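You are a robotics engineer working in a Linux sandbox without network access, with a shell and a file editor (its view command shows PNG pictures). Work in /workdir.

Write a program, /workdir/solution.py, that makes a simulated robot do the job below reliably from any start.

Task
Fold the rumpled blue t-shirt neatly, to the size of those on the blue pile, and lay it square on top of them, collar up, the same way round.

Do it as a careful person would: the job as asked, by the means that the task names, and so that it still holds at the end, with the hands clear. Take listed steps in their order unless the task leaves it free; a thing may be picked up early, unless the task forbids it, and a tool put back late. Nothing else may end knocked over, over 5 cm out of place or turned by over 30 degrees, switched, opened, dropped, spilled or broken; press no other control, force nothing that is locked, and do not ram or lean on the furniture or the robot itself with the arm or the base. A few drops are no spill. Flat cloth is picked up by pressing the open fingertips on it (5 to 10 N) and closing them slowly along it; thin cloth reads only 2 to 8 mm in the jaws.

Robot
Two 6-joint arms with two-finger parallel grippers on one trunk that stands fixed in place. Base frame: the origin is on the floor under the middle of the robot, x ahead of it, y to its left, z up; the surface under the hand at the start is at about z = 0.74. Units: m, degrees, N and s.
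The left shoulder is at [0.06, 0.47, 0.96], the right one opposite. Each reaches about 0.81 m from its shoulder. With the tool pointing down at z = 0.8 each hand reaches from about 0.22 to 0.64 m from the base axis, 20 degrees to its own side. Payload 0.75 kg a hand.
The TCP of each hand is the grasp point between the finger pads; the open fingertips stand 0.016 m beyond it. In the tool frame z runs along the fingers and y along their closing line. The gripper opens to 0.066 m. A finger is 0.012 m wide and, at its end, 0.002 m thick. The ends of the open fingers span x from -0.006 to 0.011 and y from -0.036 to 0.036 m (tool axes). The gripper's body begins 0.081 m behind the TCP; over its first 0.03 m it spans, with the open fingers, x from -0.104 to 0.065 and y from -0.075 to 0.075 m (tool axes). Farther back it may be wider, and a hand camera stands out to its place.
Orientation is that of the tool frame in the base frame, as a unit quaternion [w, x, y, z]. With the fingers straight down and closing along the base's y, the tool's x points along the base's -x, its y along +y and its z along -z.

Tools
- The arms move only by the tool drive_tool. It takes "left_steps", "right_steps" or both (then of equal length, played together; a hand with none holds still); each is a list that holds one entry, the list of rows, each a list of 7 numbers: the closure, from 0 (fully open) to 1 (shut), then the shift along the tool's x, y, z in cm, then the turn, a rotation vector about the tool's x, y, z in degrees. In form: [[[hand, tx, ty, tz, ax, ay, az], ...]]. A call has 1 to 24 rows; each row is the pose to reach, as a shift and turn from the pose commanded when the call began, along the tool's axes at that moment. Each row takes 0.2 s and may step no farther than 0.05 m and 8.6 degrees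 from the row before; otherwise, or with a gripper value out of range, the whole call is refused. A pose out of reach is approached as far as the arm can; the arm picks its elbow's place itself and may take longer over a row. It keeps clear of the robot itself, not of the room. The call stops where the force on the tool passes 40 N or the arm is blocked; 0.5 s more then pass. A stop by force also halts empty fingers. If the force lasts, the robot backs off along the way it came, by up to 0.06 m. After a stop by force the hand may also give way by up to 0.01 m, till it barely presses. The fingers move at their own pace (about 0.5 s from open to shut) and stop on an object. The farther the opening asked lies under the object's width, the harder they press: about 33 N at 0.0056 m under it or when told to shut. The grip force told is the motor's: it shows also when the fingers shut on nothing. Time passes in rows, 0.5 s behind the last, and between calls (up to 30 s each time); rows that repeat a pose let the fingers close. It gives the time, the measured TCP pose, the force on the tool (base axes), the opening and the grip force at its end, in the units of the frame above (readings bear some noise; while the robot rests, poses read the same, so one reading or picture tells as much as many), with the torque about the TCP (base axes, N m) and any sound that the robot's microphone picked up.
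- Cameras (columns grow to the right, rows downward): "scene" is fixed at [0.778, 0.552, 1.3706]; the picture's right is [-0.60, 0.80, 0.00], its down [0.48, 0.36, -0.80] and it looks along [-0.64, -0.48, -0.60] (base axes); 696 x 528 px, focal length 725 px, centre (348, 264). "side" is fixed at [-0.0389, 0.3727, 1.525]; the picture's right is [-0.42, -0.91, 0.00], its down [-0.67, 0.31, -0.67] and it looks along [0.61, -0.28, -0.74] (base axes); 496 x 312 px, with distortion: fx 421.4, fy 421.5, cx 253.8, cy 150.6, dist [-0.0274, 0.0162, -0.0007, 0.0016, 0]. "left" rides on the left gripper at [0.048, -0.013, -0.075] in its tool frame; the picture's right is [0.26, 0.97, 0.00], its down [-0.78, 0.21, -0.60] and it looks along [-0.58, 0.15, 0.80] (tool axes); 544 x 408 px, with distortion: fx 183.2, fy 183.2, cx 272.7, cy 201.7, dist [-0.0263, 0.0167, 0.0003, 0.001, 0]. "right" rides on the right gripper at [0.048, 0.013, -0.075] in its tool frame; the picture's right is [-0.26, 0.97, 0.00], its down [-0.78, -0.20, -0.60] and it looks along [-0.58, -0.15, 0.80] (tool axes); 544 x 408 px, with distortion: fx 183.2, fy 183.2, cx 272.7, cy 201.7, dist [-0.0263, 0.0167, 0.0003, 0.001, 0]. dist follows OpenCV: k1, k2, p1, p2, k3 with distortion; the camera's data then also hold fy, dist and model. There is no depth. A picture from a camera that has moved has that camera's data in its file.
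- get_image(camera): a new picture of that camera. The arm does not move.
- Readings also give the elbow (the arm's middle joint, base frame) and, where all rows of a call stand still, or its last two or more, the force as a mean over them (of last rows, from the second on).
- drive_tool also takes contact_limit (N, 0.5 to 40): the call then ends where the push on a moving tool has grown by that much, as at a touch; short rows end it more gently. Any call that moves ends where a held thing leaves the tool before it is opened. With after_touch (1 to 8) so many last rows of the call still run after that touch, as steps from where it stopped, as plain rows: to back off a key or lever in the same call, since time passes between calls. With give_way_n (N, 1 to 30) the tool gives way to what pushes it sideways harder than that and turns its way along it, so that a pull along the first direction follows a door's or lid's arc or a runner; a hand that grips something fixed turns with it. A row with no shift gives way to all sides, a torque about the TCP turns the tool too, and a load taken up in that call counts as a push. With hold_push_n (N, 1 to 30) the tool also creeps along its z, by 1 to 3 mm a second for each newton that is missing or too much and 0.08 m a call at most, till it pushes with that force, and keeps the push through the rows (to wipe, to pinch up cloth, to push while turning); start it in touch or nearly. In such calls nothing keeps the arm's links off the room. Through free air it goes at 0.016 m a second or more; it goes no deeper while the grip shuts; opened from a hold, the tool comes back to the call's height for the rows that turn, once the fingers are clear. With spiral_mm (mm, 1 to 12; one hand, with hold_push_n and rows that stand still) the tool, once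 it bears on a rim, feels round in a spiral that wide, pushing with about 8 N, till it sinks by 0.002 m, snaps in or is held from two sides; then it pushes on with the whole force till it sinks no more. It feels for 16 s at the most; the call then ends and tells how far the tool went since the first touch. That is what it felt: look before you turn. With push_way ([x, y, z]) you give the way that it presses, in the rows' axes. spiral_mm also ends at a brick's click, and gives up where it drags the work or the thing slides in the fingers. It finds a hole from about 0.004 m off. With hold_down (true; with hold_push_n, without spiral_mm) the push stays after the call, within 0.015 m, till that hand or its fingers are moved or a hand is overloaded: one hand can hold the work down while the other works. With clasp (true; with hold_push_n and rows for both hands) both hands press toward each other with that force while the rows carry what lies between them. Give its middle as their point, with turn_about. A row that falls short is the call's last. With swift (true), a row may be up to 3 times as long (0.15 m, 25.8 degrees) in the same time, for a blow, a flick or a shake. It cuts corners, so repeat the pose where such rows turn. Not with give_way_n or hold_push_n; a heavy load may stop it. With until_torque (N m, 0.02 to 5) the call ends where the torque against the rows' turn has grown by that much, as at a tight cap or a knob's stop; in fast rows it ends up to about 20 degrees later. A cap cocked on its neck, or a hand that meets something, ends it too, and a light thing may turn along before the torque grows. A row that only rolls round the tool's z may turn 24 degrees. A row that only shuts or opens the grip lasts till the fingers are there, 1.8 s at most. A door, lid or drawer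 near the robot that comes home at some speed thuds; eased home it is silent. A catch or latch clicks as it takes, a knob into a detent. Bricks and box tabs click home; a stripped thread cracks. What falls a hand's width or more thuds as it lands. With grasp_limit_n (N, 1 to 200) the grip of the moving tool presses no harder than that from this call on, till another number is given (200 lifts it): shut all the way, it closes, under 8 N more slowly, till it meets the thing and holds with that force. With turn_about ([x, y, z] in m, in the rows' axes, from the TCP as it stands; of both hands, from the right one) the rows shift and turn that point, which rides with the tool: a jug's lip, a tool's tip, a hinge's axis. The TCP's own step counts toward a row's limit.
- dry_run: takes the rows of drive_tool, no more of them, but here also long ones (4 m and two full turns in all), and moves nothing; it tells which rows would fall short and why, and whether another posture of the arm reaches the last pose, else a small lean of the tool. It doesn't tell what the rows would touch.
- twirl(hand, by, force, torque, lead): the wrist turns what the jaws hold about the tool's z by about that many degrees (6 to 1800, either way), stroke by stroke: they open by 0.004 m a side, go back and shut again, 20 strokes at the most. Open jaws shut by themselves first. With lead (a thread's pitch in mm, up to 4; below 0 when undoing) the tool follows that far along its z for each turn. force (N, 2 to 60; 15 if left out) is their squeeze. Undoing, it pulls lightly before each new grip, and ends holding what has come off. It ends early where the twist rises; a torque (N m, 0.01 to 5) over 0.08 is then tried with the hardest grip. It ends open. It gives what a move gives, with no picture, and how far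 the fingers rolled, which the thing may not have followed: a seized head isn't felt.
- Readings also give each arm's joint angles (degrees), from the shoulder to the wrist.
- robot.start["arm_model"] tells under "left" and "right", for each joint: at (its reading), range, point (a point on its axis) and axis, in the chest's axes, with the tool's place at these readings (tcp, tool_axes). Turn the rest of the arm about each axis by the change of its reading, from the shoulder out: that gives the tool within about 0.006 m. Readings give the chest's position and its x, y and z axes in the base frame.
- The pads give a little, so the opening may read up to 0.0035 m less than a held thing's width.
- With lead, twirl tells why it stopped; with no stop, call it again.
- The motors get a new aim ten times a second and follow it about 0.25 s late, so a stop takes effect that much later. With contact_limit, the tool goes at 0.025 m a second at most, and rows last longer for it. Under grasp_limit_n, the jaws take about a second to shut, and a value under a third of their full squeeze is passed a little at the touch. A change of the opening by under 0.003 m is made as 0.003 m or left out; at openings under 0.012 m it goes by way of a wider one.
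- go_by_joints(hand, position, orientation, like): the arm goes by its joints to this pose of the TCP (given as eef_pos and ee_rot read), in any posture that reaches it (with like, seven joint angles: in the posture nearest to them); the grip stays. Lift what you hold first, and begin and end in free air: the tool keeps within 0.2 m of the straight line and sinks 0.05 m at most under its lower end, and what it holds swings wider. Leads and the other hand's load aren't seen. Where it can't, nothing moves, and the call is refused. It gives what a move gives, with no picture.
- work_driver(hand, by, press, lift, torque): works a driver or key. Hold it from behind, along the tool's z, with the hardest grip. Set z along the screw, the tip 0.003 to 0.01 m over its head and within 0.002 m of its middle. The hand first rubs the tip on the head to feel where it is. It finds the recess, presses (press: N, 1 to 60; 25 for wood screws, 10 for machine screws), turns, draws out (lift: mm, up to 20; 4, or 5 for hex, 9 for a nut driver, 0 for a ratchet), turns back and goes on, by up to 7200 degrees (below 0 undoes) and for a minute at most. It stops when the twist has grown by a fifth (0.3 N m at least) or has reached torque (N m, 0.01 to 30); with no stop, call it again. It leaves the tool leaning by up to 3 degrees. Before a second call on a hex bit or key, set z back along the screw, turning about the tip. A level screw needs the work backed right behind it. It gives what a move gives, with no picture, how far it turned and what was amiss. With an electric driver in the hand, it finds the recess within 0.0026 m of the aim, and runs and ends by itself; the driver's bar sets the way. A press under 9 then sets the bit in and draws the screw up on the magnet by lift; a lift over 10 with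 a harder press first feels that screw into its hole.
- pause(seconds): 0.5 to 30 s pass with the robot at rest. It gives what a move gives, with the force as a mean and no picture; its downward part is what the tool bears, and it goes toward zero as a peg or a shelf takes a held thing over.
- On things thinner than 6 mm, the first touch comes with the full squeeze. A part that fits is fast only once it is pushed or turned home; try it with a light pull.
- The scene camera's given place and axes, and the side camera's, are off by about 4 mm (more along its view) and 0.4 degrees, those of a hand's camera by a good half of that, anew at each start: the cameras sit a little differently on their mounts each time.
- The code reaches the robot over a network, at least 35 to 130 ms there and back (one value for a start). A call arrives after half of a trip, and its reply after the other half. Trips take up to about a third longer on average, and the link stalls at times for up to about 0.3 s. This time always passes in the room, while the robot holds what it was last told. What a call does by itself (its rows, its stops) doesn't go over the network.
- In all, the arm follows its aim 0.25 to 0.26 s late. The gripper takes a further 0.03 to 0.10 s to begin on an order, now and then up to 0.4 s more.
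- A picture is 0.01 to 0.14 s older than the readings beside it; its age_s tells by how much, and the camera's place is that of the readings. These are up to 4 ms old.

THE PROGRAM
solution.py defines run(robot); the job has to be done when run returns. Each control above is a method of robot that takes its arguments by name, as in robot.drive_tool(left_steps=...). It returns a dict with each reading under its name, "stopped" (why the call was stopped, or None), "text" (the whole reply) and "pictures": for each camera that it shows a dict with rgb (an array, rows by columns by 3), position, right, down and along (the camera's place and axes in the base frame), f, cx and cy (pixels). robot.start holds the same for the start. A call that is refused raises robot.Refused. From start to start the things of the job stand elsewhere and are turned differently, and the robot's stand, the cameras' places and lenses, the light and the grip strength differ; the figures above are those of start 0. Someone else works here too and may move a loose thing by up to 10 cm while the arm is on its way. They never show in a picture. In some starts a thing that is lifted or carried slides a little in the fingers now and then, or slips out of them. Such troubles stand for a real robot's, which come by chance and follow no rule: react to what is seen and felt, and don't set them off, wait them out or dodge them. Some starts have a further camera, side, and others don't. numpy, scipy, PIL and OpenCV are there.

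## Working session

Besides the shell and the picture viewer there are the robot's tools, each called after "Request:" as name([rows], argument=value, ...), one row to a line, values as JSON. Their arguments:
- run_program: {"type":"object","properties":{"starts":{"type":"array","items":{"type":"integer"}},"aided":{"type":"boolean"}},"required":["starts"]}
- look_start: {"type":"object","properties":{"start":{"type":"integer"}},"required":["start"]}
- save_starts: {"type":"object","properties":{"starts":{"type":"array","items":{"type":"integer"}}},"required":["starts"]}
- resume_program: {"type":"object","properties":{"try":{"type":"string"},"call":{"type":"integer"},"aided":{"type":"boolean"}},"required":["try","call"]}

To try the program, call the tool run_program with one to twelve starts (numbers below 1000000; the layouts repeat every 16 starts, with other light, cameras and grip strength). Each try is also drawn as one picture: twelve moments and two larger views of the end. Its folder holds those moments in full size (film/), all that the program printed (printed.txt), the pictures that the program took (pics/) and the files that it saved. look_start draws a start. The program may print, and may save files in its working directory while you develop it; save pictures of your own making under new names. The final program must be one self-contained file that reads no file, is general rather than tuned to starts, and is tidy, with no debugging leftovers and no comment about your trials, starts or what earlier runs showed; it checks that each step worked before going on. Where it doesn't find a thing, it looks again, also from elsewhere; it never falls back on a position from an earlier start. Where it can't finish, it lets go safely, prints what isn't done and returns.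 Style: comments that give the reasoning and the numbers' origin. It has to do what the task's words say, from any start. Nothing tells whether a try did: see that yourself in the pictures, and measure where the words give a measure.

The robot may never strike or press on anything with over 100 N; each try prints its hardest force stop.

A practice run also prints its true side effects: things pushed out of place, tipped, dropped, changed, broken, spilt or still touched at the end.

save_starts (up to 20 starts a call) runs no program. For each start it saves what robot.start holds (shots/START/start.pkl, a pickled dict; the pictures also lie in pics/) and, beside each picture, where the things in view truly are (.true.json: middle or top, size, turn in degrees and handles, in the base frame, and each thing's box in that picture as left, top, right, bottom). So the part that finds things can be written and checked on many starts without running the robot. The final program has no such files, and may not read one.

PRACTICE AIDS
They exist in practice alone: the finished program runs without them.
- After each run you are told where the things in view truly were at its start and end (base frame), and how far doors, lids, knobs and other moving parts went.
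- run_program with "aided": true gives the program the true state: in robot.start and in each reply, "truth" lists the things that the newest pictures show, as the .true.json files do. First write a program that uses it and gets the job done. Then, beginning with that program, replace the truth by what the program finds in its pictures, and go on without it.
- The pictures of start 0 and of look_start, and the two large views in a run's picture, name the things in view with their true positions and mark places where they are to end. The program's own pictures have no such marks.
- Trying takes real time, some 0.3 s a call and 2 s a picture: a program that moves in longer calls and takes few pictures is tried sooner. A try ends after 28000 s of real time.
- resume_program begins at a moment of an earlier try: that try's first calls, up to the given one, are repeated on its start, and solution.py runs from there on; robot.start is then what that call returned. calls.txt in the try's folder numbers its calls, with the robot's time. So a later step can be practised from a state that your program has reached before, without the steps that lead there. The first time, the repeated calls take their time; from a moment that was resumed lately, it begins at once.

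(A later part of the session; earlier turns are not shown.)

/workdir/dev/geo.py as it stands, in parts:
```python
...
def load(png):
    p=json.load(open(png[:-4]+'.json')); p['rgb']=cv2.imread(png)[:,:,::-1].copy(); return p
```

Request:
run_program(starts=[208,209,210,211,212,213,215,217,218,220,221,223], aided=true)

```text
start 208: the program ran to its end; ended at 84 s after 54 calls; force stops 0; side effects: none; picture: runs/016_start208/film.png
truly, at the start (base frame, m): blue t-shirt middle [0.421, 0.17, 0.758], its own corners (two of the hem, then the upper outer ends) [[0.475, 0.498, 0.742], [0.5, 0.479, 0.742], [0.412, -0.069, 0.741], [0.47, -0.061, 0.761]], the middle of its top edge [0.34, 0.13, 0.741], 31% lying open; folded blue t-shirt middle [0.462, -0.291, 0.769], turned -89.0 degrees; folded blue t-shirt middle [0.48, -0.298, 0.749], turned -91.0 degrees
truly, at the end (base frame, m): blue t-shirt middle [0.413, 0.173, 0.759], its own corners (two of the hem, then the upper outer ends) [[0.51, 0.542, 0.748], [0.571, 0.091, 0.742], [0.479, -0.09, 0.763], [0.386, 0.335, 0.756]], the middle of its top edge [0.341, 0.039, 0.789], 33% lying open; folded blue t-shirt middle [0.462, -0.291, 0.769], turned -89.0 degrees; folded blue t-shirt middle [0.48, -0.298, 0.749], turned -91.0 degrees
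Setback: the shirt has left the left hand
Setback: the left hand does not reach its place
Setback: the left hand does not reach its place
Setback: the left hand does not reach its place
Setback: the left hand does not reach its place
Setback: the left hand does not reach its place
Setback: the left hand does not reach its place

start 209: the program ran to its end; ended at 302 s after 197 calls; force stops 0; side effects: none; picture: runs/016_start209/film.png
truly, at the start (base frame, m): blue t-shirt middle [0.511, 0.127, 0.758], its own corners (two of the hem, then the upper outer ends) [[0.61, 0.444, 0.742], [0.633, 0.422, 0.742], [0.469, -0.108, 0.741], [0.527, -0.109, 0.761]], the middle of its top edge [0.426, 0.099, 0.741], 31% lying open; folded blue t-shirt middle [0.512, -0.341, 0.769], turned -89.0 degrees; folded blue t-shirt middle [0.53, -0.348, 0.749], turned -91.0 degrees
truly, at the end (base frame, m): blue t-shirt middle [0.482, -0.334, 0.793], its own corners (two of the hem, then the upper outer ends) [[0.569, -0.333, 0.781], [0.585, -0.357, 0.789], [0.548, -0.326, 0.795], [0.494, -0.382, 0.78]], the middle of its top edge [0.669, -0.293, 0.781], 27% lying open; folded blue t-shirt middle [0.504, -0.336, 0.769], turned -89.0 degrees; folded blue t-shirt middle [0.523, -0.334, 0.749], turned -90.0 degrees
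Setback: the pile is not to be seen

start 210: the program ran to its end; ended at 73 s after 50 calls; force stops 3, the hardest at 40 N; side effects: ws tee is still touched; picture: runs/016_start210/film.png
truly, at the start (base frame, m): blue t-shirt middle [0.435, 0.129, 0.758], its own corners (two of the hem, then the upper outer ends) [[0.487, 0.457, 0.742], [0.513, 0.439, 0.742], [0.427, -0.11, 0.741], [0.485, -0.102, 0.761]], the middle of its top edge [0.354, 0.089, 0.741], 31% lying open; folded blue t-shirt middle [0.462, -0.291, 0.769], turned -89.0 degrees; folded blue t-shirt middle [0.48, -0.298, 0.749], turned -91.0 degrees
truly, at the end (base frame, m): blue t-shirt middle [0.462, 0.096, 0.957], its own corners (two of the hem, then the upper outer ends) [[0.558, 0.311, 0.742], [0.551, -0.013, 0.742], [0.455, -0.165, 1.165], [0.382, 0.276, 1.101]], the middle of its top edge [0.405, 0.118, 1.05], 21% lying open; folded blue t-shirt middle [0.462, -0.291, 0.769], turned -89.0 degrees
Setback: stopped in row 4 (left hand): the force on the tool passed its limit at 40 N (the readings are from after the stop); the commanded pose is now the measured one
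Setback: stopped in row 2 (left hand): the force on the tool passed its limit at 40 N (the readings are from after the stop); the commanded pose is now the measured one
Setback: stopped in row 3 (left hand): the arm was blocked; the commanded pose is now the measured one
Setback: stopped in row 3 (left hand): the arm was blocked; the commanded pose is now the measured one
Setback: stopped in row 4 (left hand): the arm was blocked; the commanded pose is now the measured one
Setback: stopped in row 4 (left hand): the arm was blocked; the commanded pose is now the measured one

start 211: the program ran to its end; ended at 25 s after 24 calls; force stops 1, the hardest at 40 N; side effects: none; picture: runs/016_start211/film.png
truly, at the start (base frame, m): blue t-shirt middle [0.518, 0.148, 0.758], its own corners (two of the hem, then the upper outer ends) [[0.508, 0.48, 0.742], [0.536, 0.467, 0.742], [0.555, -0.088, 0.741], [0.61, -0.07, 0.761]], the middle of its top edge [0.446, 0.094, 0.741], 31% lying open; folded blue t-shirt middle [0.462, -0.291, 0.769], turned -89.0 degrees; folded blue t-shirt middle [0.48, -0.298, 0.749], turned -91.0 degrees
truly, at the end (base frame, m): blue t-shirt middle [0.517, 0.149, 0.758], its own corners (two of the hem, then the upper outer ends) [[0.506, 0.486, 0.742], [0.535, 0.467, 0.742], [0.553, -0.09, 0.741], [0.612, -0.068, 0.762]], the middle of its top edge [0.446, 0.094, 0.741], 31% lying open
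Setback: stopped in row 6 (right hand): the force on the tool passed its limit at 40 N (the readings are from after the stop); the commanded pose is now the measured one

start 212: the program ran to its end; ended at 319 s after 213 calls; force stops 0; side effects: none; picture: runs/016_start212/film.png
truly, at the start (base frame, m): blue t-shirt middle [0.484, 0.123, 0.758], its own corners (two of the hem, then the upper outer ends) [[0.448, 0.454, 0.742], [0.477, 0.442, 0.742], [0.54, -0.109, 0.741], [0.593, -0.087, 0.761]], the middle of its top edge [0.417, 0.063, 0.741], 31% lying open; folded blue t-shirt middle [0.462, -0.341, 0.769], turned -89.0 degrees; folded blue t-shirt middle [0.48, -0.348, 0.749], turned -91.0 degrees
truly, at the end (base frame, m): blue t-shirt middle [0.424, -0.351, 0.795], its own corners (two of the hem, then the upper outer ends) [[0.519, -0.344, 0.781], [0.522, -0.402, 0.802], [0.516, -0.326, 0.795], [0.456, -0.397, 0.78]], the middle of its top edge [0.619, -0.318, 0.781], 27% lying open; folded blue t-shirt middle [0.455, -0.353, 0.769], turned -88.0 degrees; folded blue t-shirt middle [0.465, -0.349, 0.749], turned -91.0 degrees
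Setback: the pile is not to be seen
Setback: the pile is not to be seen

start 213: the program ran to its end; ended at 68 s after 54 calls; force stops 0; side effects: ws tee is still touched; picture: runs/016_start213/film.png
truly, at the start (base frame, m): blue t-shirt middle [0.469, 0.175, 0.758], its own corners (two of the hem, then the upper outer ends) [[0.458, 0.507, 0.742], [0.487, 0.494, 0.742], [0.507, -0.061, 0.741], [0.562, -0.042, 0.761]], the middle of its top edge [0.397, 0.121, 0.741], 31% lying open; folded blue t-shirt middle [0.462, -0.341, 0.769], turned -89.0 degrees; folded blue t-shirt middle [0.48, -0.348, 0.749], turned -91.0 degrees
truly, at the end (base frame, m): blue t-shirt middle [0.461, 0.269, 1.014], its own corners (two of the hem, then the upper outer ends) [[0.554, 0.542, 0.744], [0.562, 0.103, 0.742], [0.395, -0.097, 1.119], [0.511, 0.545, 1.185]], the middle of its top edge [0.395, 0.256, 1.239], 25% lying open
Setback: the left hand does not reach its place
Setback: the left hand does not reach its place
Setback: the left hand does not reach its place
Setback: the left hand does not reach its place
Setback: the left hand does not reach its place
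Setback: the left hand does not reach its place
Setback: the left hand does not reach its place

start 215: the program ran to its end; ended at 352 s after 228 calls; force stops 0; side effects: none; picture: runs/016_start215/film.png
truly, at the start (base frame, m): blue t-shirt middle [0.508, 0.148, 0.758], its own corners (two of the hem, then the upper outer ends) [[0.533, 0.48, 0.742], [0.559, 0.463, 0.742], [0.52, -0.09, 0.741], [0.577, -0.078, 0.761]], the middle of its top edge [0.431, 0.101, 0.741], 31% lying open; folded blue t-shirt middle [0.462, -0.291, 0.769], turned -89.0 degrees; folded blue t-shirt middle [0.48, -0.298, 0.749], turned -91.0 degrees
truly, at the end (base frame, m): blue t-shirt middle [0.412, -0.288, 0.792], its own corners (two of the hem, then the upper outer ends) [[0.499, -0.31, 0.781], [0.516, -0.311, 0.782], [0.5, -0.29, 0.786], [0.385, -0.339, 0.78]], the middle of its top edge [0.594, -0.241, 0.781], 28% lying open; folded blue t-shirt middle [0.459, -0.301, 0.769], turned -89.0 degrees; folded blue t-shirt middle [0.474, -0.299, 0.749], turned -90.0 degrees
Setback: the pile is not to be seen

start 217: the program ran to its end; ended at 21 s after 24 calls; force stops 1, the hardest at 40 N; side effects: none; picture: runs/016_start217/film.png
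truly, at the start (base frame, m): blue t-shirt middle [0.49, 0.09, 0.758], its own corners (two of the hem, then the upper outer ends) [[0.564, 0.414, 0.742], [0.588, 0.394, 0.742], [0.467, -0.148, 0.741], [0.524, -0.144, 0.761]], the middle of its top edge [0.407, 0.055, 0.741], 31% lying open; folded blue t-shirt middle [0.462, -0.341, 0.769], turned -89.0 degrees; folded blue t-shirt middle [0.48, -0.348, 0.749], turned -91.0 degrees
truly, at the end (base frame, m): blue t-shirt middle [0.489, 0.091, 0.758], its own corners (two of the hem, then the upper outer ends) [[0.564, 0.419, 0.742], [0.589, 0.395, 0.742], [0.466, -0.149, 0.741], [0.527, -0.143, 0.762]], the middle of its top edge [0.407, 0.055, 0.741], 31% lying open
Setback: stopped in row 6 (right hand): the force on the tool passed its limit at 40 N (the readings are from after the stop); the commanded pose is now the measured one

start 218: the program ran to its end; ended at 76 s after 51 calls; force stops 0; side effects: ws tee is still touched; picture: runs/016_start218/film.png
truly, at the start (base frame, m): blue t-shirt middle [0.526, 0.106, 0.758], its own corners (two of the hem, then the upper outer ends) [[0.571, 0.436, 0.742], [0.597, 0.417, 0.742], [0.524, -0.133, 0.741], [0.581, -0.124, 0.761]], the middle of its top edge [0.446, 0.064, 0.741], 31% lying open; folded blue t-shirt middle [0.512, -0.341, 0.769], turned -89.0 degrees; folded blue t-shirt middle [0.53, -0.348, 0.749], turned -91.0 degrees
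truly, at the end (base frame, m): blue t-shirt middle [0.478, 0.246, 1.089], its own corners (two of the hem, then the upper outer ends) [[0.507, 0.517, 0.798], [0.529, 0.121, 0.742], [0.44, -0.123, 1.17], [0.488, 0.472, 1.279]], the middle of its top edge [0.412, 0.22, 1.263], 16% lying open
Setback: the left hand does not reach its place
Setback: the left hand does not reach its place
Setback: the left hand does not reach its place
Setback: the left hand does not reach its place
Setback: the left hand does not reach its place
Setback: the left hand does not reach its place
Setback: the left hand does not reach its place

start 220: the program ran to its end; ended at 28 s after 26 calls; force stops 0; side effects: none; picture: runs/016_start220/film.png
truly, at the start (base frame, m): blue t-shirt middle [0.527, 0.095, 0.758], its own corners (two of the hem, then the upper outer ends) [[0.636, 0.409, 0.742], [0.658, 0.386, 0.742], [0.478, -0.139, 0.741], [0.536, -0.141, 0.761]], the middle of its top edge [0.441, 0.07, 0.741], 31% lying open; folded blue t-shirt middle [0.512, -0.341, 0.769], turned -89.0 degrees; folded blue t-shirt middle [0.53, -0.348, 0.749], turned -91.0 degrees
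truly, at the end (base frame, m): blue t-shirt middle [0.525, 0.094, 0.758], its own corners (two of the hem, then the upper outer ends) [[0.637, 0.409, 0.742], [0.655, 0.379, 0.742], [0.447, -0.123, 0.748], [0.536, -0.143, 0.759]], the middle of its top edge [0.441, 0.07, 0.741], 31% lying open
Setback: the shirt has left the left hand

start 221: the program ran to its end; ended at 306 s after 194 calls; force stops 0; side effects: none; picture: runs/016_start221/film.png
truly, at the start (base frame, m): blue t-shirt middle [0.513, 0.12, 0.758], its own corners (two of the hem, then the upper outer ends) [[0.514, 0.453, 0.742], [0.542, 0.438, 0.742], [0.542, -0.117, 0.741], [0.598, -0.101, 0.761]], the middle of its top edge [0.44, 0.068, 0.741], 31% lying open; folded blue t-shirt middle [0.512, -0.341, 0.769], turned -89.0 degrees; folded blue t-shirt middle [0.53, -0.348, 0.749], turned -91.0 degrees
truly, at the end (base frame, m): blue t-shirt middle [0.467, -0.342, 0.792], its own corners (two of the hem, then the upper outer ends) [[0.554, -0.356, 0.781], [0.587, -0.333, 0.781], [0.604, -0.406, 0.781], [0.465, -0.399, 0.78]], the middle of its top edge [0.658, -0.284, 0.781], 28% lying open; folded blue t-shirt middle [0.518, -0.343, 0.769], turned -89.0 degrees; folded blue t-shirt middle [0.531, -0.342, 0.749], turned -92.0 degrees
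Setback: the pile is not to be seen

start 223: the program ran to its end; ended at 73 s after 53 calls; force stops 0; side effects: ws tee is still touched; picture: runs/016_start223/film.png
truly, at the start (base frame, m): blue t-shirt middle [0.491, 0.186, 0.758], its own corners (two of the hem, then the upper outer ends) [[0.477, 0.518, 0.742], [0.505, 0.505, 0.742], [0.531, -0.049, 0.741], [0.586, -0.031, 0.761]], the middle of its top edge [0.42, 0.131, 0.741], 31% lying open; folded blue t-shirt middle [0.462, -0.291, 0.769], turned -89.0 degrees; folded blue t-shirt middle [0.48, -0.298, 0.749], turned -91.0 degrees
truly, at the end (base frame, m): blue t-shirt middle [0.445, 0.235, 0.964], its own corners (two of the hem, then the upper outer ends) [[0.553, 0.544, 0.742], [0.562, 0.086, 0.742], [0.393, -0.105, 1.091], [0.467, 0.47, 1.214]], the middle of its top edge [0.356, 0.166, 1.153], 26% lying open; folded blue t-shirt middle [0.462, -0.291, 0.769], turned -89.0 degrees; folded blue t-shirt middle [0.48, -0.298, 0.749], turned -91.0 degrees
Setback: stopped in row 6 (left hand): the arm was blocked; the commanded pose is now the measured one
Setback: the left hand does not reach its place
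Setback: the left hand does not reach its place
Setback: the left hand does not reach its place
Setback: the left hand does not reach its place
Setback: the left hand does not reach its place
Setback: the left hand does not reach its place
```

```bash
cd /workdir; for s in 213; do sed -n '/neckline/,$p' runs/016_start$s/dbg.txt | cut -c1-200 | head -70; done
```

```text
neckline [ 0.558 -0.095] -84.5 0.7935106
[27 pinch t=37.1 real=592]  
    l [ 0.314 -0.035  0.824] off [-2.  5. -6.] F[-7. 16. -0.] w0.0451 
[28 pinch t=38.3 real=604]  
    l [ 0.316 -0.039  0.773] off [-0.  1. -2.] F[ 1. -3.  4.] w0.0451 
pinch left [ 0.316 -0.04 ] shift [-0.002  0.002] agree 0.99857205
[30 pinch t=39.3 real=615]  
    l [ 0.315 -0.037  0.76 ] off [ 1.  2. -2.] F[ 1. -2.  4.] w0.0451 
[31 pinch t=40.2 real=623]  
    l [ 0.314 -0.037  0.744] off [ 0.  4. -4.] F[-4.  8.  5.] w0.0448 
[33 shut t=43.2 real=660]  
    l [ 0.314 -0.038  0.744] off [ 1.  3. -3.] F[ 4. -7. 12.] w0.0022 
half: fold 0.29 hem 0.57 upper 0.285 y {'right': -0.00913125512788332, 'left': 0.5158687448721166} out 0.235
[34 fold_in_half t=44.4 real=675]  
    l [ 0.31  -0.029  0.804] off [ -4.   9. -20.] F[ 1. -1. -6.] w0.0022 
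[35 fold_in_half t=49.8 real=768]  
    l [0.501 0.512 1.414] off [ 1. -4. 14.] F[ 3. -1. 11.] w0.0022 
    r [0.51  0.    1.326] off [ 10.   9. -24.] F[ 3.  3. -4.] w0.0022 
[36 fold_in_half t=51.4 real=794]  
    l [0.566 0.514 1.411] off [ 6. -2. 11.] F[ 1. -1.  8.] w0.0022 
    r [ 0.558 -0.007  1.35 ] off [-2.  2. -0.] F[-16. -12. -12.] w0.0022 
[38 fold_in_half t=53.0 real=817]  
    l [0.529 0.515 1.344] off [ 4. -1. 14.] F[ 4. -1. 11.] w0.0022 
    r [ 0.533 -0.004  1.258] off [  8.   5. -22.] F[-2. -2. -8.] w0.0022 
[39 fold_in_half t=54.2 real=835]  
    l [0.488 0.515 1.302] off [82. -1. 96.] F[ 5. -1. 11.] w0.0022 row 3 (row 3: joint 3 at its end (1 is at the shoulder); short by 0.029 m and 8.
    r [ 0.468 -0.007  1.22 ] off [66.  7. 28.] F[13. 16. 10.] w0.0022 
[40 fold_in_half t=55.1 real=845]  
    l [0.482 0.516 1.287] off [76. -1. 81.] F[3. 1. 6.] w0.0022 row 1 (row 1: joint 3 at its end (1 is at the shoulder); short by 0.008 m and 2.
   !! slack fold_in_half left [0.472 0.515 1.282] 0.1
    r [ 0.455 -0.008  1.21 ] off [52.  6. 18.] F[-0. -0. -7.] w0.0022 
SETBACK the left hand does not reach its place
[41 let_go t=56.2 real=865]  
    l [0.48  0.509 1.286] off [ 30.  59. 496.] F[-2.  1. -6.] w0.0022 row 2 (row 2: joint 3, 5 at its end (1 is at the shoulder); short by 0.004 m and
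   !! slack let_go left [0.479 0.51  1.287] -2.1
    r [ 0.451 -0.014  1.211] off [  1.  36. 421.] F[-3. -2. -8.] w0.0022 
[42 let_go t=57.1 real=883]  
    l [0.479 0.509 1.285] off [ 29.  59. 495.] F[2. 1. 1.] w0.0022 row 1 (row 1: joint 3, 5 at its end (1 is at the shoulder); short by 0.041 m and
    r [ 0.454 -0.015  1.179] off [  4.  35. 389.] F[13. 15. 10.] w0.0022 
[43 look t=57.9 real=894]  
    l [0.479 0.509 1.285] off [119. 179. 155.] F[2. 0. 3.] w0.0022 row 1 (row 1: joint 3, 5 at its end (1 is at the shoulder); short by 0.002 m and
    r [ 0.453 -0.015  1.177] off [ 93. 125.  77.] F[13. 15. 11.] w0.0022 
[44 look t=58.8 real=905]  
    l [0.478 0.506 1.285] off [118. 176. 155.] F[5. 1. 7.] w0.0022 row 1 (row 1: joint 3, 5 at its end (1 is at the shoulder); short by 0.02 m and 
    r [ 0.447 -0.026  1.172] off [ 87. 114.  72.] F[ 8. 10.  4.] w0.0022 
SETBACK the left hand does not reach its place
[45 look t=59.8 real=925]  
    l [0.476 0.506 1.289] off [116. 176. 159.] F[ 3.  0. 10.] w0.0022 row 1 (row 1: joint 3, 5 at its end (1 is at the shoulder); short by 0.002 m and
    r [ 0.446 -0.026  1.173] off [ 86. 114.  73.] F[10. 12.  6.] w0.0022 
[46 look t=60.6 real=943]  
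    l [0.476 0.505 1.289] off [116. 175. 159.] F[-4. -1. -4.] w0.0022 row 1 (row 1: joint 3, 5 at its end (1 is at the shoulder); short by 0.023 m and
    r [ 0.439 -0.035  1.167] off [ 79. 105.  67.] F[13. 15.  8.] w0.0022 
SETBACK the left hand does not reach its place
[47 look t=61.5 real=964]  
    l [0.476 0.505 1.289] off [116. 175. 159.] F[-4. -0. -4.] w0.0022 row 1 (row 1: joint 3, 5 at its end (1 is at the shoulder); short by 0.002 m and
    r [ 0.438 -0.036  1.168] off [ 78. 104.  68.] F[13. 15. 10.] w0.0022 
[48 look t=62.3 real=981]  
    l [0.475 0.502 1.289] off [115. 172. 159.] F[ 3. -0.  8.] w0.0022 row 1 (row 1: joint 3, 5 at its end (1 is at the shoulder); short by 0.027 m and
    r [ 0.431 -0.045  1.162] off [71. 95. 62.] F[12. 15.  9.] w0.0022 
SETBACK the left hand does not reach its place
[49 look t=63.2 real=999]  
    l [0.478 0.502 1.284] off [118. 172. 154.] F[ -4.  -1. -10.] w0.0022 row 1 (row 1: joint 3, 5 at its end (1 is at the shoulder); short by 0.002 m and
    r [ 0.43  -0.046  1.162] off [70. 94. 62.] F[12. 14.  9.] w0.0022 
[50 look t=64.1 real=1019]  
    l [0.478 0.5   1.285] off [118. 170. 155.] F[ 3. -2.  4.] w0.0022 row 1 (row 1: joint 3, 5 at its end (1 is at the shoulder); short by 0.026 m and
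    r [ 0.422 -0.057  1.157] off [62. 83. 57.] F[13. 16. 10.] w0.0022 
SETBACK the left hand does not reach its place
[51 look t=65.0 real=1043]  
    l [0.479 0.5   1.284] off [119. 170. 154.] F[ 3. -2.  6.] w0.0022 row 1 (row 1: joint 3, 5 at its end (1 is at the shoulder); short by 0.002 m and
    r [ 0.422 -0.057  1.157] off [62. 83. 57.] F[11. 15.  8.] w0.0022 
```

```bash
cd /workdir; for s in 211 217 220; do echo == $s; sed -n '/marks/,$p' runs/016_start$s/dbg.txt | cut -c1-200 | head -34; done
```

```text
== 211
marks 11.038 [0.534 0.46 ] [ 0.504 -0.076] 0.537
[7 pinch t=7.4 real=18]  
    l [0.531 0.452 0.831] off [-3. -2.  1.] F[-10.   0.   1.] w0.0502 
    r [ 0.505 -0.072  0.838] off [1. 4. 8.] F[-16. -14.  -1.] w0.0502 
[8 pinch t=8.6 real=21]  
    l [0.536 0.453 0.78 ] off [ 2. -2.  5.] F[2. 0. 2.] w0.0502 
    r [ 0.505 -0.073  0.784] off [1. 3. 9.] F[2. 3. 3.] w0.0502 
pinch left [0.534 0.454] shift [-0.     0.002] agree 0.9923377
pinch right [ 0.504 -0.076] shift [-0.002 -0.002] agree 0.97948503
[11 pinch t=9.8 real=37]  
    l [0.534 0.456 0.76 ] off [ 3. -2.  4.] F[ 2. -1.  3.] w0.0502 
    r [ 0.504 -0.075  0.76 ] off [ 1.  4. 10.] F[2. 2. 3.] w0.0502 
[12 pinch t=10.6 real=53]  
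    l [0.533 0.456 0.745] off [ 3. -1.  4.] F[ 3. -1.  4.] w0.0502 
    r [ 0.503 -0.076  0.744] off [-0.  4.  8.] F[-4. -4.  3.] w0.0502 
[15 shut t=12.5 real=111]  stopped in row 6 (right hand): the force on the tool passed its limit 
    l [0.534 0.452 0.743] off [ 4. -5.  3.] F[-2. -1.  2.] w0.0251 
    r [ 0.503 -0.076  0.741] off [0. 4. 6.] F[-11.  -9.   0.] w0.0445 
SETBACK stopped in row 6 (right hand): the force on the tool passed its limit at 40 N (the readings are from after the stop); the commanded pose is now the measured one
[16 release t=18.8 real=265]  
    l [0.53  0.456 0.843] off [ -4.   4. -15.] F[ 0.  1. -4.] w0.03 
    r [ 0.501 -0.079  0.839] off [ -2.  -3. -18.] F[ 0. -1. -5.] w0.0296 
[17 look t=21.3 real=272]  
    l [0.363 0.331 1.122] off [ 3.  1. -8.] F[ 1.  0. -4.] w0.0 
    r [ 0.364 -0.142  1.088] off [  4.  -2. -12.] F[ 0. -0. -6.] w0.0 
[18 look t=22.1 real=273] go_by_joints 
    l [0.361 0.33  1.123] off [ 1. -0. -7.] F[-4.  2. -6.] w0.0 
    r [ 0.363 -0.142  1.09 ] off [  3.  -2. -10.] F[ 0. -0. -6.] w0.0 
[19 look t=22.9 real=274] go_by_joints 
    l [0.361 0.33  1.123] off [ 1. -0. -7.] F[-4.  1. -5.] w0.0 
    r [ 0.362 -0.141  1.092] off [ 2. -1. -8.] F[-6. -8. -8.] w0.0 
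[22 look t=24.8 real=279]  
    l [0.447 0.299 1.195] off [-3. -1. -5.] F[-9.  5. -8.] w0.0 
    r [ 0.45  -0.139  1.174] off [ 0.  1. -6.] F[3. 4. 7.] w0.0 
== 217
marks -3.318 [0.583 0.386] [ 0.417 -0.127] 0.539
[7 pinch t=7.4 real=19]  
    l [0.575 0.379 0.834] off [-5. -1.  4.] F[-15.   2.   0.] w0.0499 
    r [ 0.418 -0.123  0.84 ] off [ 1.  3. 10.] F[0. 0. 3.] w0.0505 
[8 pinch t=8.6 real=22]  
    l [0.583 0.378 0.782] off [ 3. -2.  7.] F[ 3. -2.  4.] w0.0499 
    r [ 0.42  -0.123  0.785] off [ 3.  4. 10.] F[2. 3. 4.] w0.0505 
pinch left [0.58 0.38] shift [ 0.004 -0.   ] agree 0.99330205
pinch right [ 0.417 -0.127] shift [-0.002 -0.   ] agree 0.9822984
[11 pinch t=9.8 real=33]  
    l [0.583 0.38  0.758] off [ 1. -3.  5.] F[-2.  0.  3.] w0.0499 
    r [ 0.417 -0.126  0.76 ] off [ 3.  5. 10.] F[2. 4. 4.] w0.0505 
[12 pinch t=10.6 real=49]  
    l [0.582 0.38  0.744] off [-1. -2.  4.] F[-8.  2.  4.] w0.0499 
    r [ 0.416 -0.126  0.745] off [ 3.  5. 10.] F[3. 3. 4.] w0.0505 
[15 shut t=12.7 real=118]  stopped in row 6 (right hand): the force on the tool passed its limit 
    l [0.584 0.376 0.742] off [ 1. -7.  2.] F[-3.  0.  3.] w0.0252 
    r [ 0.417 -0.125  0.74 ] off [3. 6. 5.] F[ 2.  2. -1.] w0.0447 
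SETBACK stopped in row 6 (right hand): the force on the tool passed its limit at 40 N (the readings are from after the stop); the commanded pose is now the measured one
[16 release t=15.0 real=184]  
    l [0.58  0.378 0.839] off [ -4.   2. -19.] F[-2. -1. -6.] w0.0299 
    r [ 0.412 -0.131  0.84 ] off [ -5.  -6. -15.] F[-1. -1. -6.] w0.0299 
[17 look t=17.4 real=188]  
    l [0.361 0.329 1.121] off [ 1. -1. -9.] F[-1. -0. -7.] w0.0 
    r [ 0.362 -0.138  1.086] off [  2.   2. -14.] F[-1. -1. -6.] w0.0 
[18 look t=18.2 real=190] go_by_joints 
    l [0.36  0.33  1.123] off [ 0. -0. -7.] F[-7.  3. -7.] w0.0 
    r [ 0.362 -0.138  1.088] off [  2.   2. -12.] F[ 0. -1. -6.] w0.0 
[19 look t=19.1 real=192] go_by_joints 
    l [0.36  0.33  1.123] off [-0. -0. -7.] F[-7.  2. -9.] w0.0 
    r [ 0.363 -0.138  1.087] off [  3.   2. -13.] F[ 9. 11.  8.] w0.0 
[22 look t=20.7 real=196]  
    l [0.449 0.301 1.194] off [-1.  1. -6.] F[-11.   6. -12.] w0.0 
    r [ 0.447 -0.138  1.171] off [-3.  2. -9.] F[-13. -11. -12.] w0.0 
== 220
marks -9.005 [0.641 0.377] [ 0.43  -0.109] 0.53
[7 pinch t=7.2 real=16]  
    l [0.636 0.371 0.831] off [-2. -0.  1.] F[-22.   3.  -1.] w0.0499 
    r [ 0.427 -0.109  0.835] off [-3.  1.  5.] F[-11. -10.   1.] w0.0499 
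[8 pinch t=8.4 real=19]  
    l [0.642 0.371 0.781] off [ 3. -1.  6.] F[ 6. -2.  4.] w0.0499 
    r [ 0.432 -0.105  0.786] off [ 1.  4. 11.] F[3. 3. 4.] w0.0499 
pinch left [0.638 0.372] shift [0.012 0.002] agree 0.98851526
pinch right [ 0.43  -0.109] shift [-0.     0.002] agree 0.9859497
[11 pinch t=9.6 real=34]  
    l [0.647 0.373 0.754] off [ 0. -2. -1.] F[-24.   3.   2.] w0.0499 
    r [ 0.43  -0.109  0.76 ] off [ 1.  5. 12.] F[3. 3. 4.] w0.0499 
[12 pinch t=10.3 real=53]  
    l [0.653 0.372 0.753] off [ 3. -3.  8.] F[-30.   5.   5.] w0.0499 
   !! slack pinch left [0.65  0.375 0.746] 0.9
    r [ 0.431 -0.11   0.745] off [ 2.  5. 12.] F[2. 2. 4.] w0.0499 
[15 shut t=17.4 real=239]  
    l [0.656 0.372 0.749] off [ 6. -3.  4.] F[-14.   3.   7.] w0.0017 
   !! slack shut left [0.65  0.375 0.746] 0.9
    r [ 0.433 -0.107  0.743] off [ 4.  7. 10.] F[-3. -2. 10.] w0.0061 
[16 spread_out t=19.1 real=300]  stopped in row 3 (left hand): the held thing left the tool; the comman
    l [0.652 0.373 0.824] off [ -3.   1. -25.] F[-3.  0. -1.] w0.0 
    r [ 0.428 -0.109  0.82 ] off [ -5.  -2. -23.] F[4. 4. 1.] w0.0055 
SETBACK the shirt has left the left hand
[17 let_go t=20.6 real=354]  
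    r [ 0.453 -0.053  0.796] off [ 3. -3.  6.] F[-11. -12.   2.] w0.0035 
[18 release t=22.4 real=384]  
    l [0.652 0.374 0.923] off [ -0.   1. -16.] F[25. -4.  2.] w0.0299 
    r [ 0.445 -0.054  0.888] off [ -5.  -4. -17.] F[-2. -3. -7.] w0.0304 
[19 look t=24.8 real=402]  
    l [0.363 0.329 1.13 ] off [ 3. -1. -0.] F[ 9. -4.  6.] w0.0 
    r [ 0.361 -0.138  1.088] off [  1.   2. -12.] F[ 0.  0. -5.] w0.0 
[20 look t=25.6 real=403] go_by_joints 
    l [0.361 0.329 1.129] off [ 1. -1. -1.] F[ 3. -2.  6.] w0.0 
```

```bash
cd /workdir; python - <<'EOF'
import pickle,numpy as np
st=pickle.load(open('shots/0/start.pkl','rb'))
for j in st['arm_model']['left']['joints'] if 'joints' in st['arm_model']['left'] else [st['arm_model']['left']]: print(j)
for s in (213,210,208,223,218,209):
    lg=pickle.load(open(f'runs/016_start{s}/log.pkl','rb'))
    print('==',s)
    for e in [e for e in lg if e[1]=='fold_in_half'][:8]:
        r=e[2]; print(e[0],r['left_eef_pos'],r['left_joint angles'],r['right_joint angles'],(r['stopped'] or '')[:70],[v[:220] for k,v in r.items() if k.startswith('left hand') or k.startswith('right hand')])
EOF
grep -h -E "^\[[0-9]+ shut.*(force|blocked)" runs/01[0-3]*/dbg.txt runs/00*/dbg.txt | cut -c1-110 | head -20; grep -h -E "^\[[0-9]+ shut " runs/01[0-3]*/dbg.txt runs/00*/dbg.txt | wc -l
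```

```text
{'at': [12.12, -4.8, 0.0, 89.41, 0.02, 95.94, 12.01], 'range': [[-175.0, 175.0], [-104.0, 70.0], [0.0, 0.0], [2.0, 178.0], [-175.0, 175.0], [-105.0, 126.0], [-175.0, 175.0]], 'point': [[0.06, 0.47, -0.048], [0.06, 0.47, 0.0], [0.06, 0.47, 0.0], [0.0935, 0.4628, 0.3039], [0.2882, 0.421, 0.3227], [0.3855, 0.4001, 0.3321], [0.3845, 0.4003, 0.2274]], 'axis': [[0.0, 0.0, -1.0], [0.2099, 0.9777, 0.0], [0.0, 0.0, 0.0], [0.2099, 0.9777, 0.0], [-0.9734, 0.209, -0.0939], [0.2099, 0.9777, -0.0003], [0.0094, -0.0017, 1.0]], 'slides': [False, False, False, False, False, False, False], 'tcp': [0.3837, 0.4005, 0.1324], 'tool_axes': [[-1.0, 0.0011, 0.0086], [0.0012, 1.0, 0.0017], [-0.0086, 0.0017, -1.0]]}
== 213
34 [0.3107, -0.0301, 0.8201] [63.4, 54.4, 0.0, 48.4, -0.1, 80.6, 84.1] [37.4, 58.6, 0.0, 34.4, 0.7, 24.3, 37.0]  []
35 [0.4864, 0.5107, 1.4216] [-5.0, 17.2, 0.0, 3.0, -1.0, 96.2, -95.7] [46.2, 22.9, 0.0, 39.1, 0.6, 35.4, 135.7]  []
36 [0.5508, 0.5129, 1.4164] [-5.1, 22.3, 0.0, 4.6, 0.2, 82.6, -95.4] [42.8, 27.8, 0.0, 37.8, 0.9, 16.7, 132.2]  []
38 [0.5165, 0.5141, 1.3543] [-5.6, 23.4, 0.0, 2.5, 0.1, 103.7, -95.9] [44.5, 26.4, 0.0, 39.0, 0.4, 43.3, 134.5]  []
39 [0.479, 0.5143, 1.3148] [-6.2, 23.9, 0.0, 2.2, 0.4, 119.4, -96.1] [49.0, 21.9, 0.0, 43.3, -1.2, 59.3, 139.3]  ['row 3 (row 3: joint 3 at its end (1 is at the shoulder); short by 0.029 m and 8.0 degrees)']
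40 [0.4743, 0.5149, 1.3009] [-6.4, 24.1, 0.0, 3.9, 0.5, 122.3, -96.2] [49.8, 21.9, 0.0, 42.8, -1.0, 63.7, 139.8]  ['row 1 (row 1: joint 3 at its end (1 is at the shoulder); short by 0.008 m and 2.0 degrees)']
== 210
34 [0.3335, -0.0108, 0.8201] [60.4, 52.4, 0.0, 52.3, -0.1, 78.4, 81.7] [37.2, 57.9, 0.0, 36.1, 1.2, 23.2, 36.7]  []
35 [0.4861, 0.5018, 1.4191] [-4.2, 17.6, 0.0, 2.3, -0.2, 97.2, -94.3] [45.2, 21.0, 0.0, 40.6, 0.5, 37.5, 135.2]  []
36 [0.5394, 0.504, 1.3725] [-4.2, 20.5, 0.0, 9.7, 0.3, 92.2, -94.3] [44.0, 21.9, 0.0, 40.9, 1.4, 30.3, 132.9] stopped in row 4 (left hand): the force on the tool passed its limit a []
== 208
34 [0.2918, -0.015, 0.8206] [64.5, 48.4, 0.0, 59.9, 0.0, 74.9, 79.8] [37.3, 56.9, 0.0, 38.3, 1.4, 22.1, 36.6]  []
35 [0.4876, 0.5119, 1.4141] [-5.3, 18.2, 0.0, 1.8, -0.8, 98.0, -95.6] [45.9, 21.5, 0.0, 41.1, 0.9, 34.2, 135.6]  []
36 [0.5477, 0.515, 1.413] [-5.3, 23.5, 0.0, 1.7, -0.1, 85.1, -95.4] [42.7, 25.9, 0.0, 41.3, 0.5, 15.2, 132.8]  []
38 [0.5153, 0.5132, 1.3529] [-5.4, 23.8, 0.0, 1.7, 0.0, 104.6, -95.7] [44.4, 25.0, 0.0, 40.3, 0.6, 42.9, 134.5]  []
39 [0.4753, 0.5234, 1.2788] [-7.6, 27.5, 0.0, 1.7, 0.8, 126.8, -97.2] [52.9, 23.4, 0.0, 39.3, 0.0, 78.2, 142.9]  []
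40 [0.5161, 0.5644, 1.2037] [-12.0, 36.5, 0.0, 3.0, 0.7, 126.4, -101.6] [67.1, 28.8, 0.0, 52.1, -0.4, 97.3, 157.2] stopped in row 9 (left hand): the held thing left the tool; the comman []
== 223
34 [0.3011, -0.0324, 0.8142] [64.4, 54.2, 0.0, 50.0, -0.1, 79.2, 82.4] [37.2, 56.7, 0.0, 38.4, 1.6, 22.0, 36.0]  []
35 [0.4895, 0.5154, 1.4111] [-6.2, 18.7, 0.0, 1.5, 0.3, 98.2, -95.7] [46.0, 21.0, 0.0, 42.6, 0.9, 32.9, 135.2]  []
36 [0.5446, 0.5154, 1.4164] [-5.3, 23.5, 0.0, 1.0, -0.1, 85.3, -95.6] [42.6, 25.0, 0.0, 43.1, 1.5, 14.1, 131.7]  []
38 [0.5148, 0.5141, 1.3556] [-5.6, 23.9, 0.0, 1.0, 0.0, 104.4, -95.8] [44.4, 24.3, 0.0, 42.1, 0.6, 41.5, 134.3]  []
39 [0.4802, 0.5259, 1.2721] [-7.7, 28.6, 0.0, 1.2, 0.3, 126.9, -97.5] [52.6, 21.8, 0.0, 43.6, 0.2, 75.5, 142.3] stopped in row 6 (left hand): the arm was blocked; the commanded pose  []
== 218
34 [0.3194, -0.0177, 0.8191] [62.0, 52.5, 0.0, 52.4, 0.0, 78.5, 80.5] [37.2, 57.0, 0.0, 38.0, 1.2, 22.2, 36.6]  []
35 [0.4857, 0.469, 1.4166] [0.2, 17.8, 0.0, 1.9, -0.2, 98.2, -89.9] [43.0, 18.0, 0.0, 40.3, 0.5, 45.2, 133.0]  []
36 [0.4983, 0.4694, 1.4224] [0.0, 17.9, 0.0, 3.4, 0.2, 93.8, -90.1] [41.5, 17.7, 0.0, 42.9, 0.1, 36.0, 131.9]  ['row 2 (row 2: joint 3 at its end (1 is at the shoulder); short by 0.013 m and 2.0 degrees)']
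37 [0.508, 0.4709, 1.4195] [0.0, 19.3, 0.0, 2.4, -0.3, 92.8, -90.2] [41.0, 17.8, 0.0, 43.5, -0.2, 32.0, 131.3]  ['row 1 (row 1: joint 3 at its end (1 is at the shoulder); short by 0.007 m and 1.0 degrees)']
== 209
37 [0.3665, -0.0408, 0.8113] [63.1, 61.2, 0.0, 37.5, -12.5, 79.7, 91.1] [37.4, 57.2, 0.0, 37.1, 0.7, 22.9, 37.4]  []
38 [0.485, 0.4635, 1.4022] [0.1, -0.9, 0.0, 40.7, 1.6, 76.9, -88.6] [41.9, 17.1, 0.0, 39.6, 0.7, 48.6, 131.8]  []
39 [0.5928, 0.4612, 1.3926] [0.6, 8.6, 0.0, 42.6, 1.2, 51.1, -88.8] [36.1, 26.9, 0.0, 39.0, 1.5, 16.7, 125.6]  []
41 [0.5653, 0.4609, 1.3246] [0.6, 8.6, 0.0, 42.8, 1.2, 71.9, -88.8] [37.5, 25.4, 0.0, 39.9, 0.8, 43.4, 127.7]  []
42 [0.4506, 0.4579, 1.2482] [1.2, 10.2, 0.0, 38.9, 1.2, 115.7, -88.3] [45.5, 22.0, 0.0, 39.8, 0.3, 81.5, 135.9]  []
43 [0.2928, 0.4552, 1.0671] [3.0, -23.3, 0.0, 111.8, 0.7, 92.2, -86.9] [60.2, 20.1, 0.0, 67.5, -0.3, 90.9, 150.3]  []
45 [0.2922, 0.4553, 1.0472] [3.0, -23.3, 0.0, 115.7, 0.7, 88.5, -87.0] [60.2, 20.6, 0.0, 73.8, -0.3, 84.5, 150.3]  []
46 [0.4295, 0.4569, 0.9675] [1.6, 5.1, 0.0, 101.6, 0.7, 74.4, -88.6] [49.0, 38.8, 0.0, 58.4, -0.1, 82.4, 139.1]  []
[28 shut t=37.6 real=387] stopped in row 6 (right hand): the force on the tool passed its limit 
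[13 shut t=10.5 real=67] stopped in row 6 (right hand): the force on the tool passed its limit 
[76 shut t=102.2 real=1539] stopped in row 6 (left hand): the force on the tool passed its limit a
[32 shut t=44.4 real=868] stopped in row 6 (right hand): the force on the tool passed its limit 
[13 shut t=9.8 real=99] stopped in row 6 (right hand): the force on the tool passed its limit 
331
```

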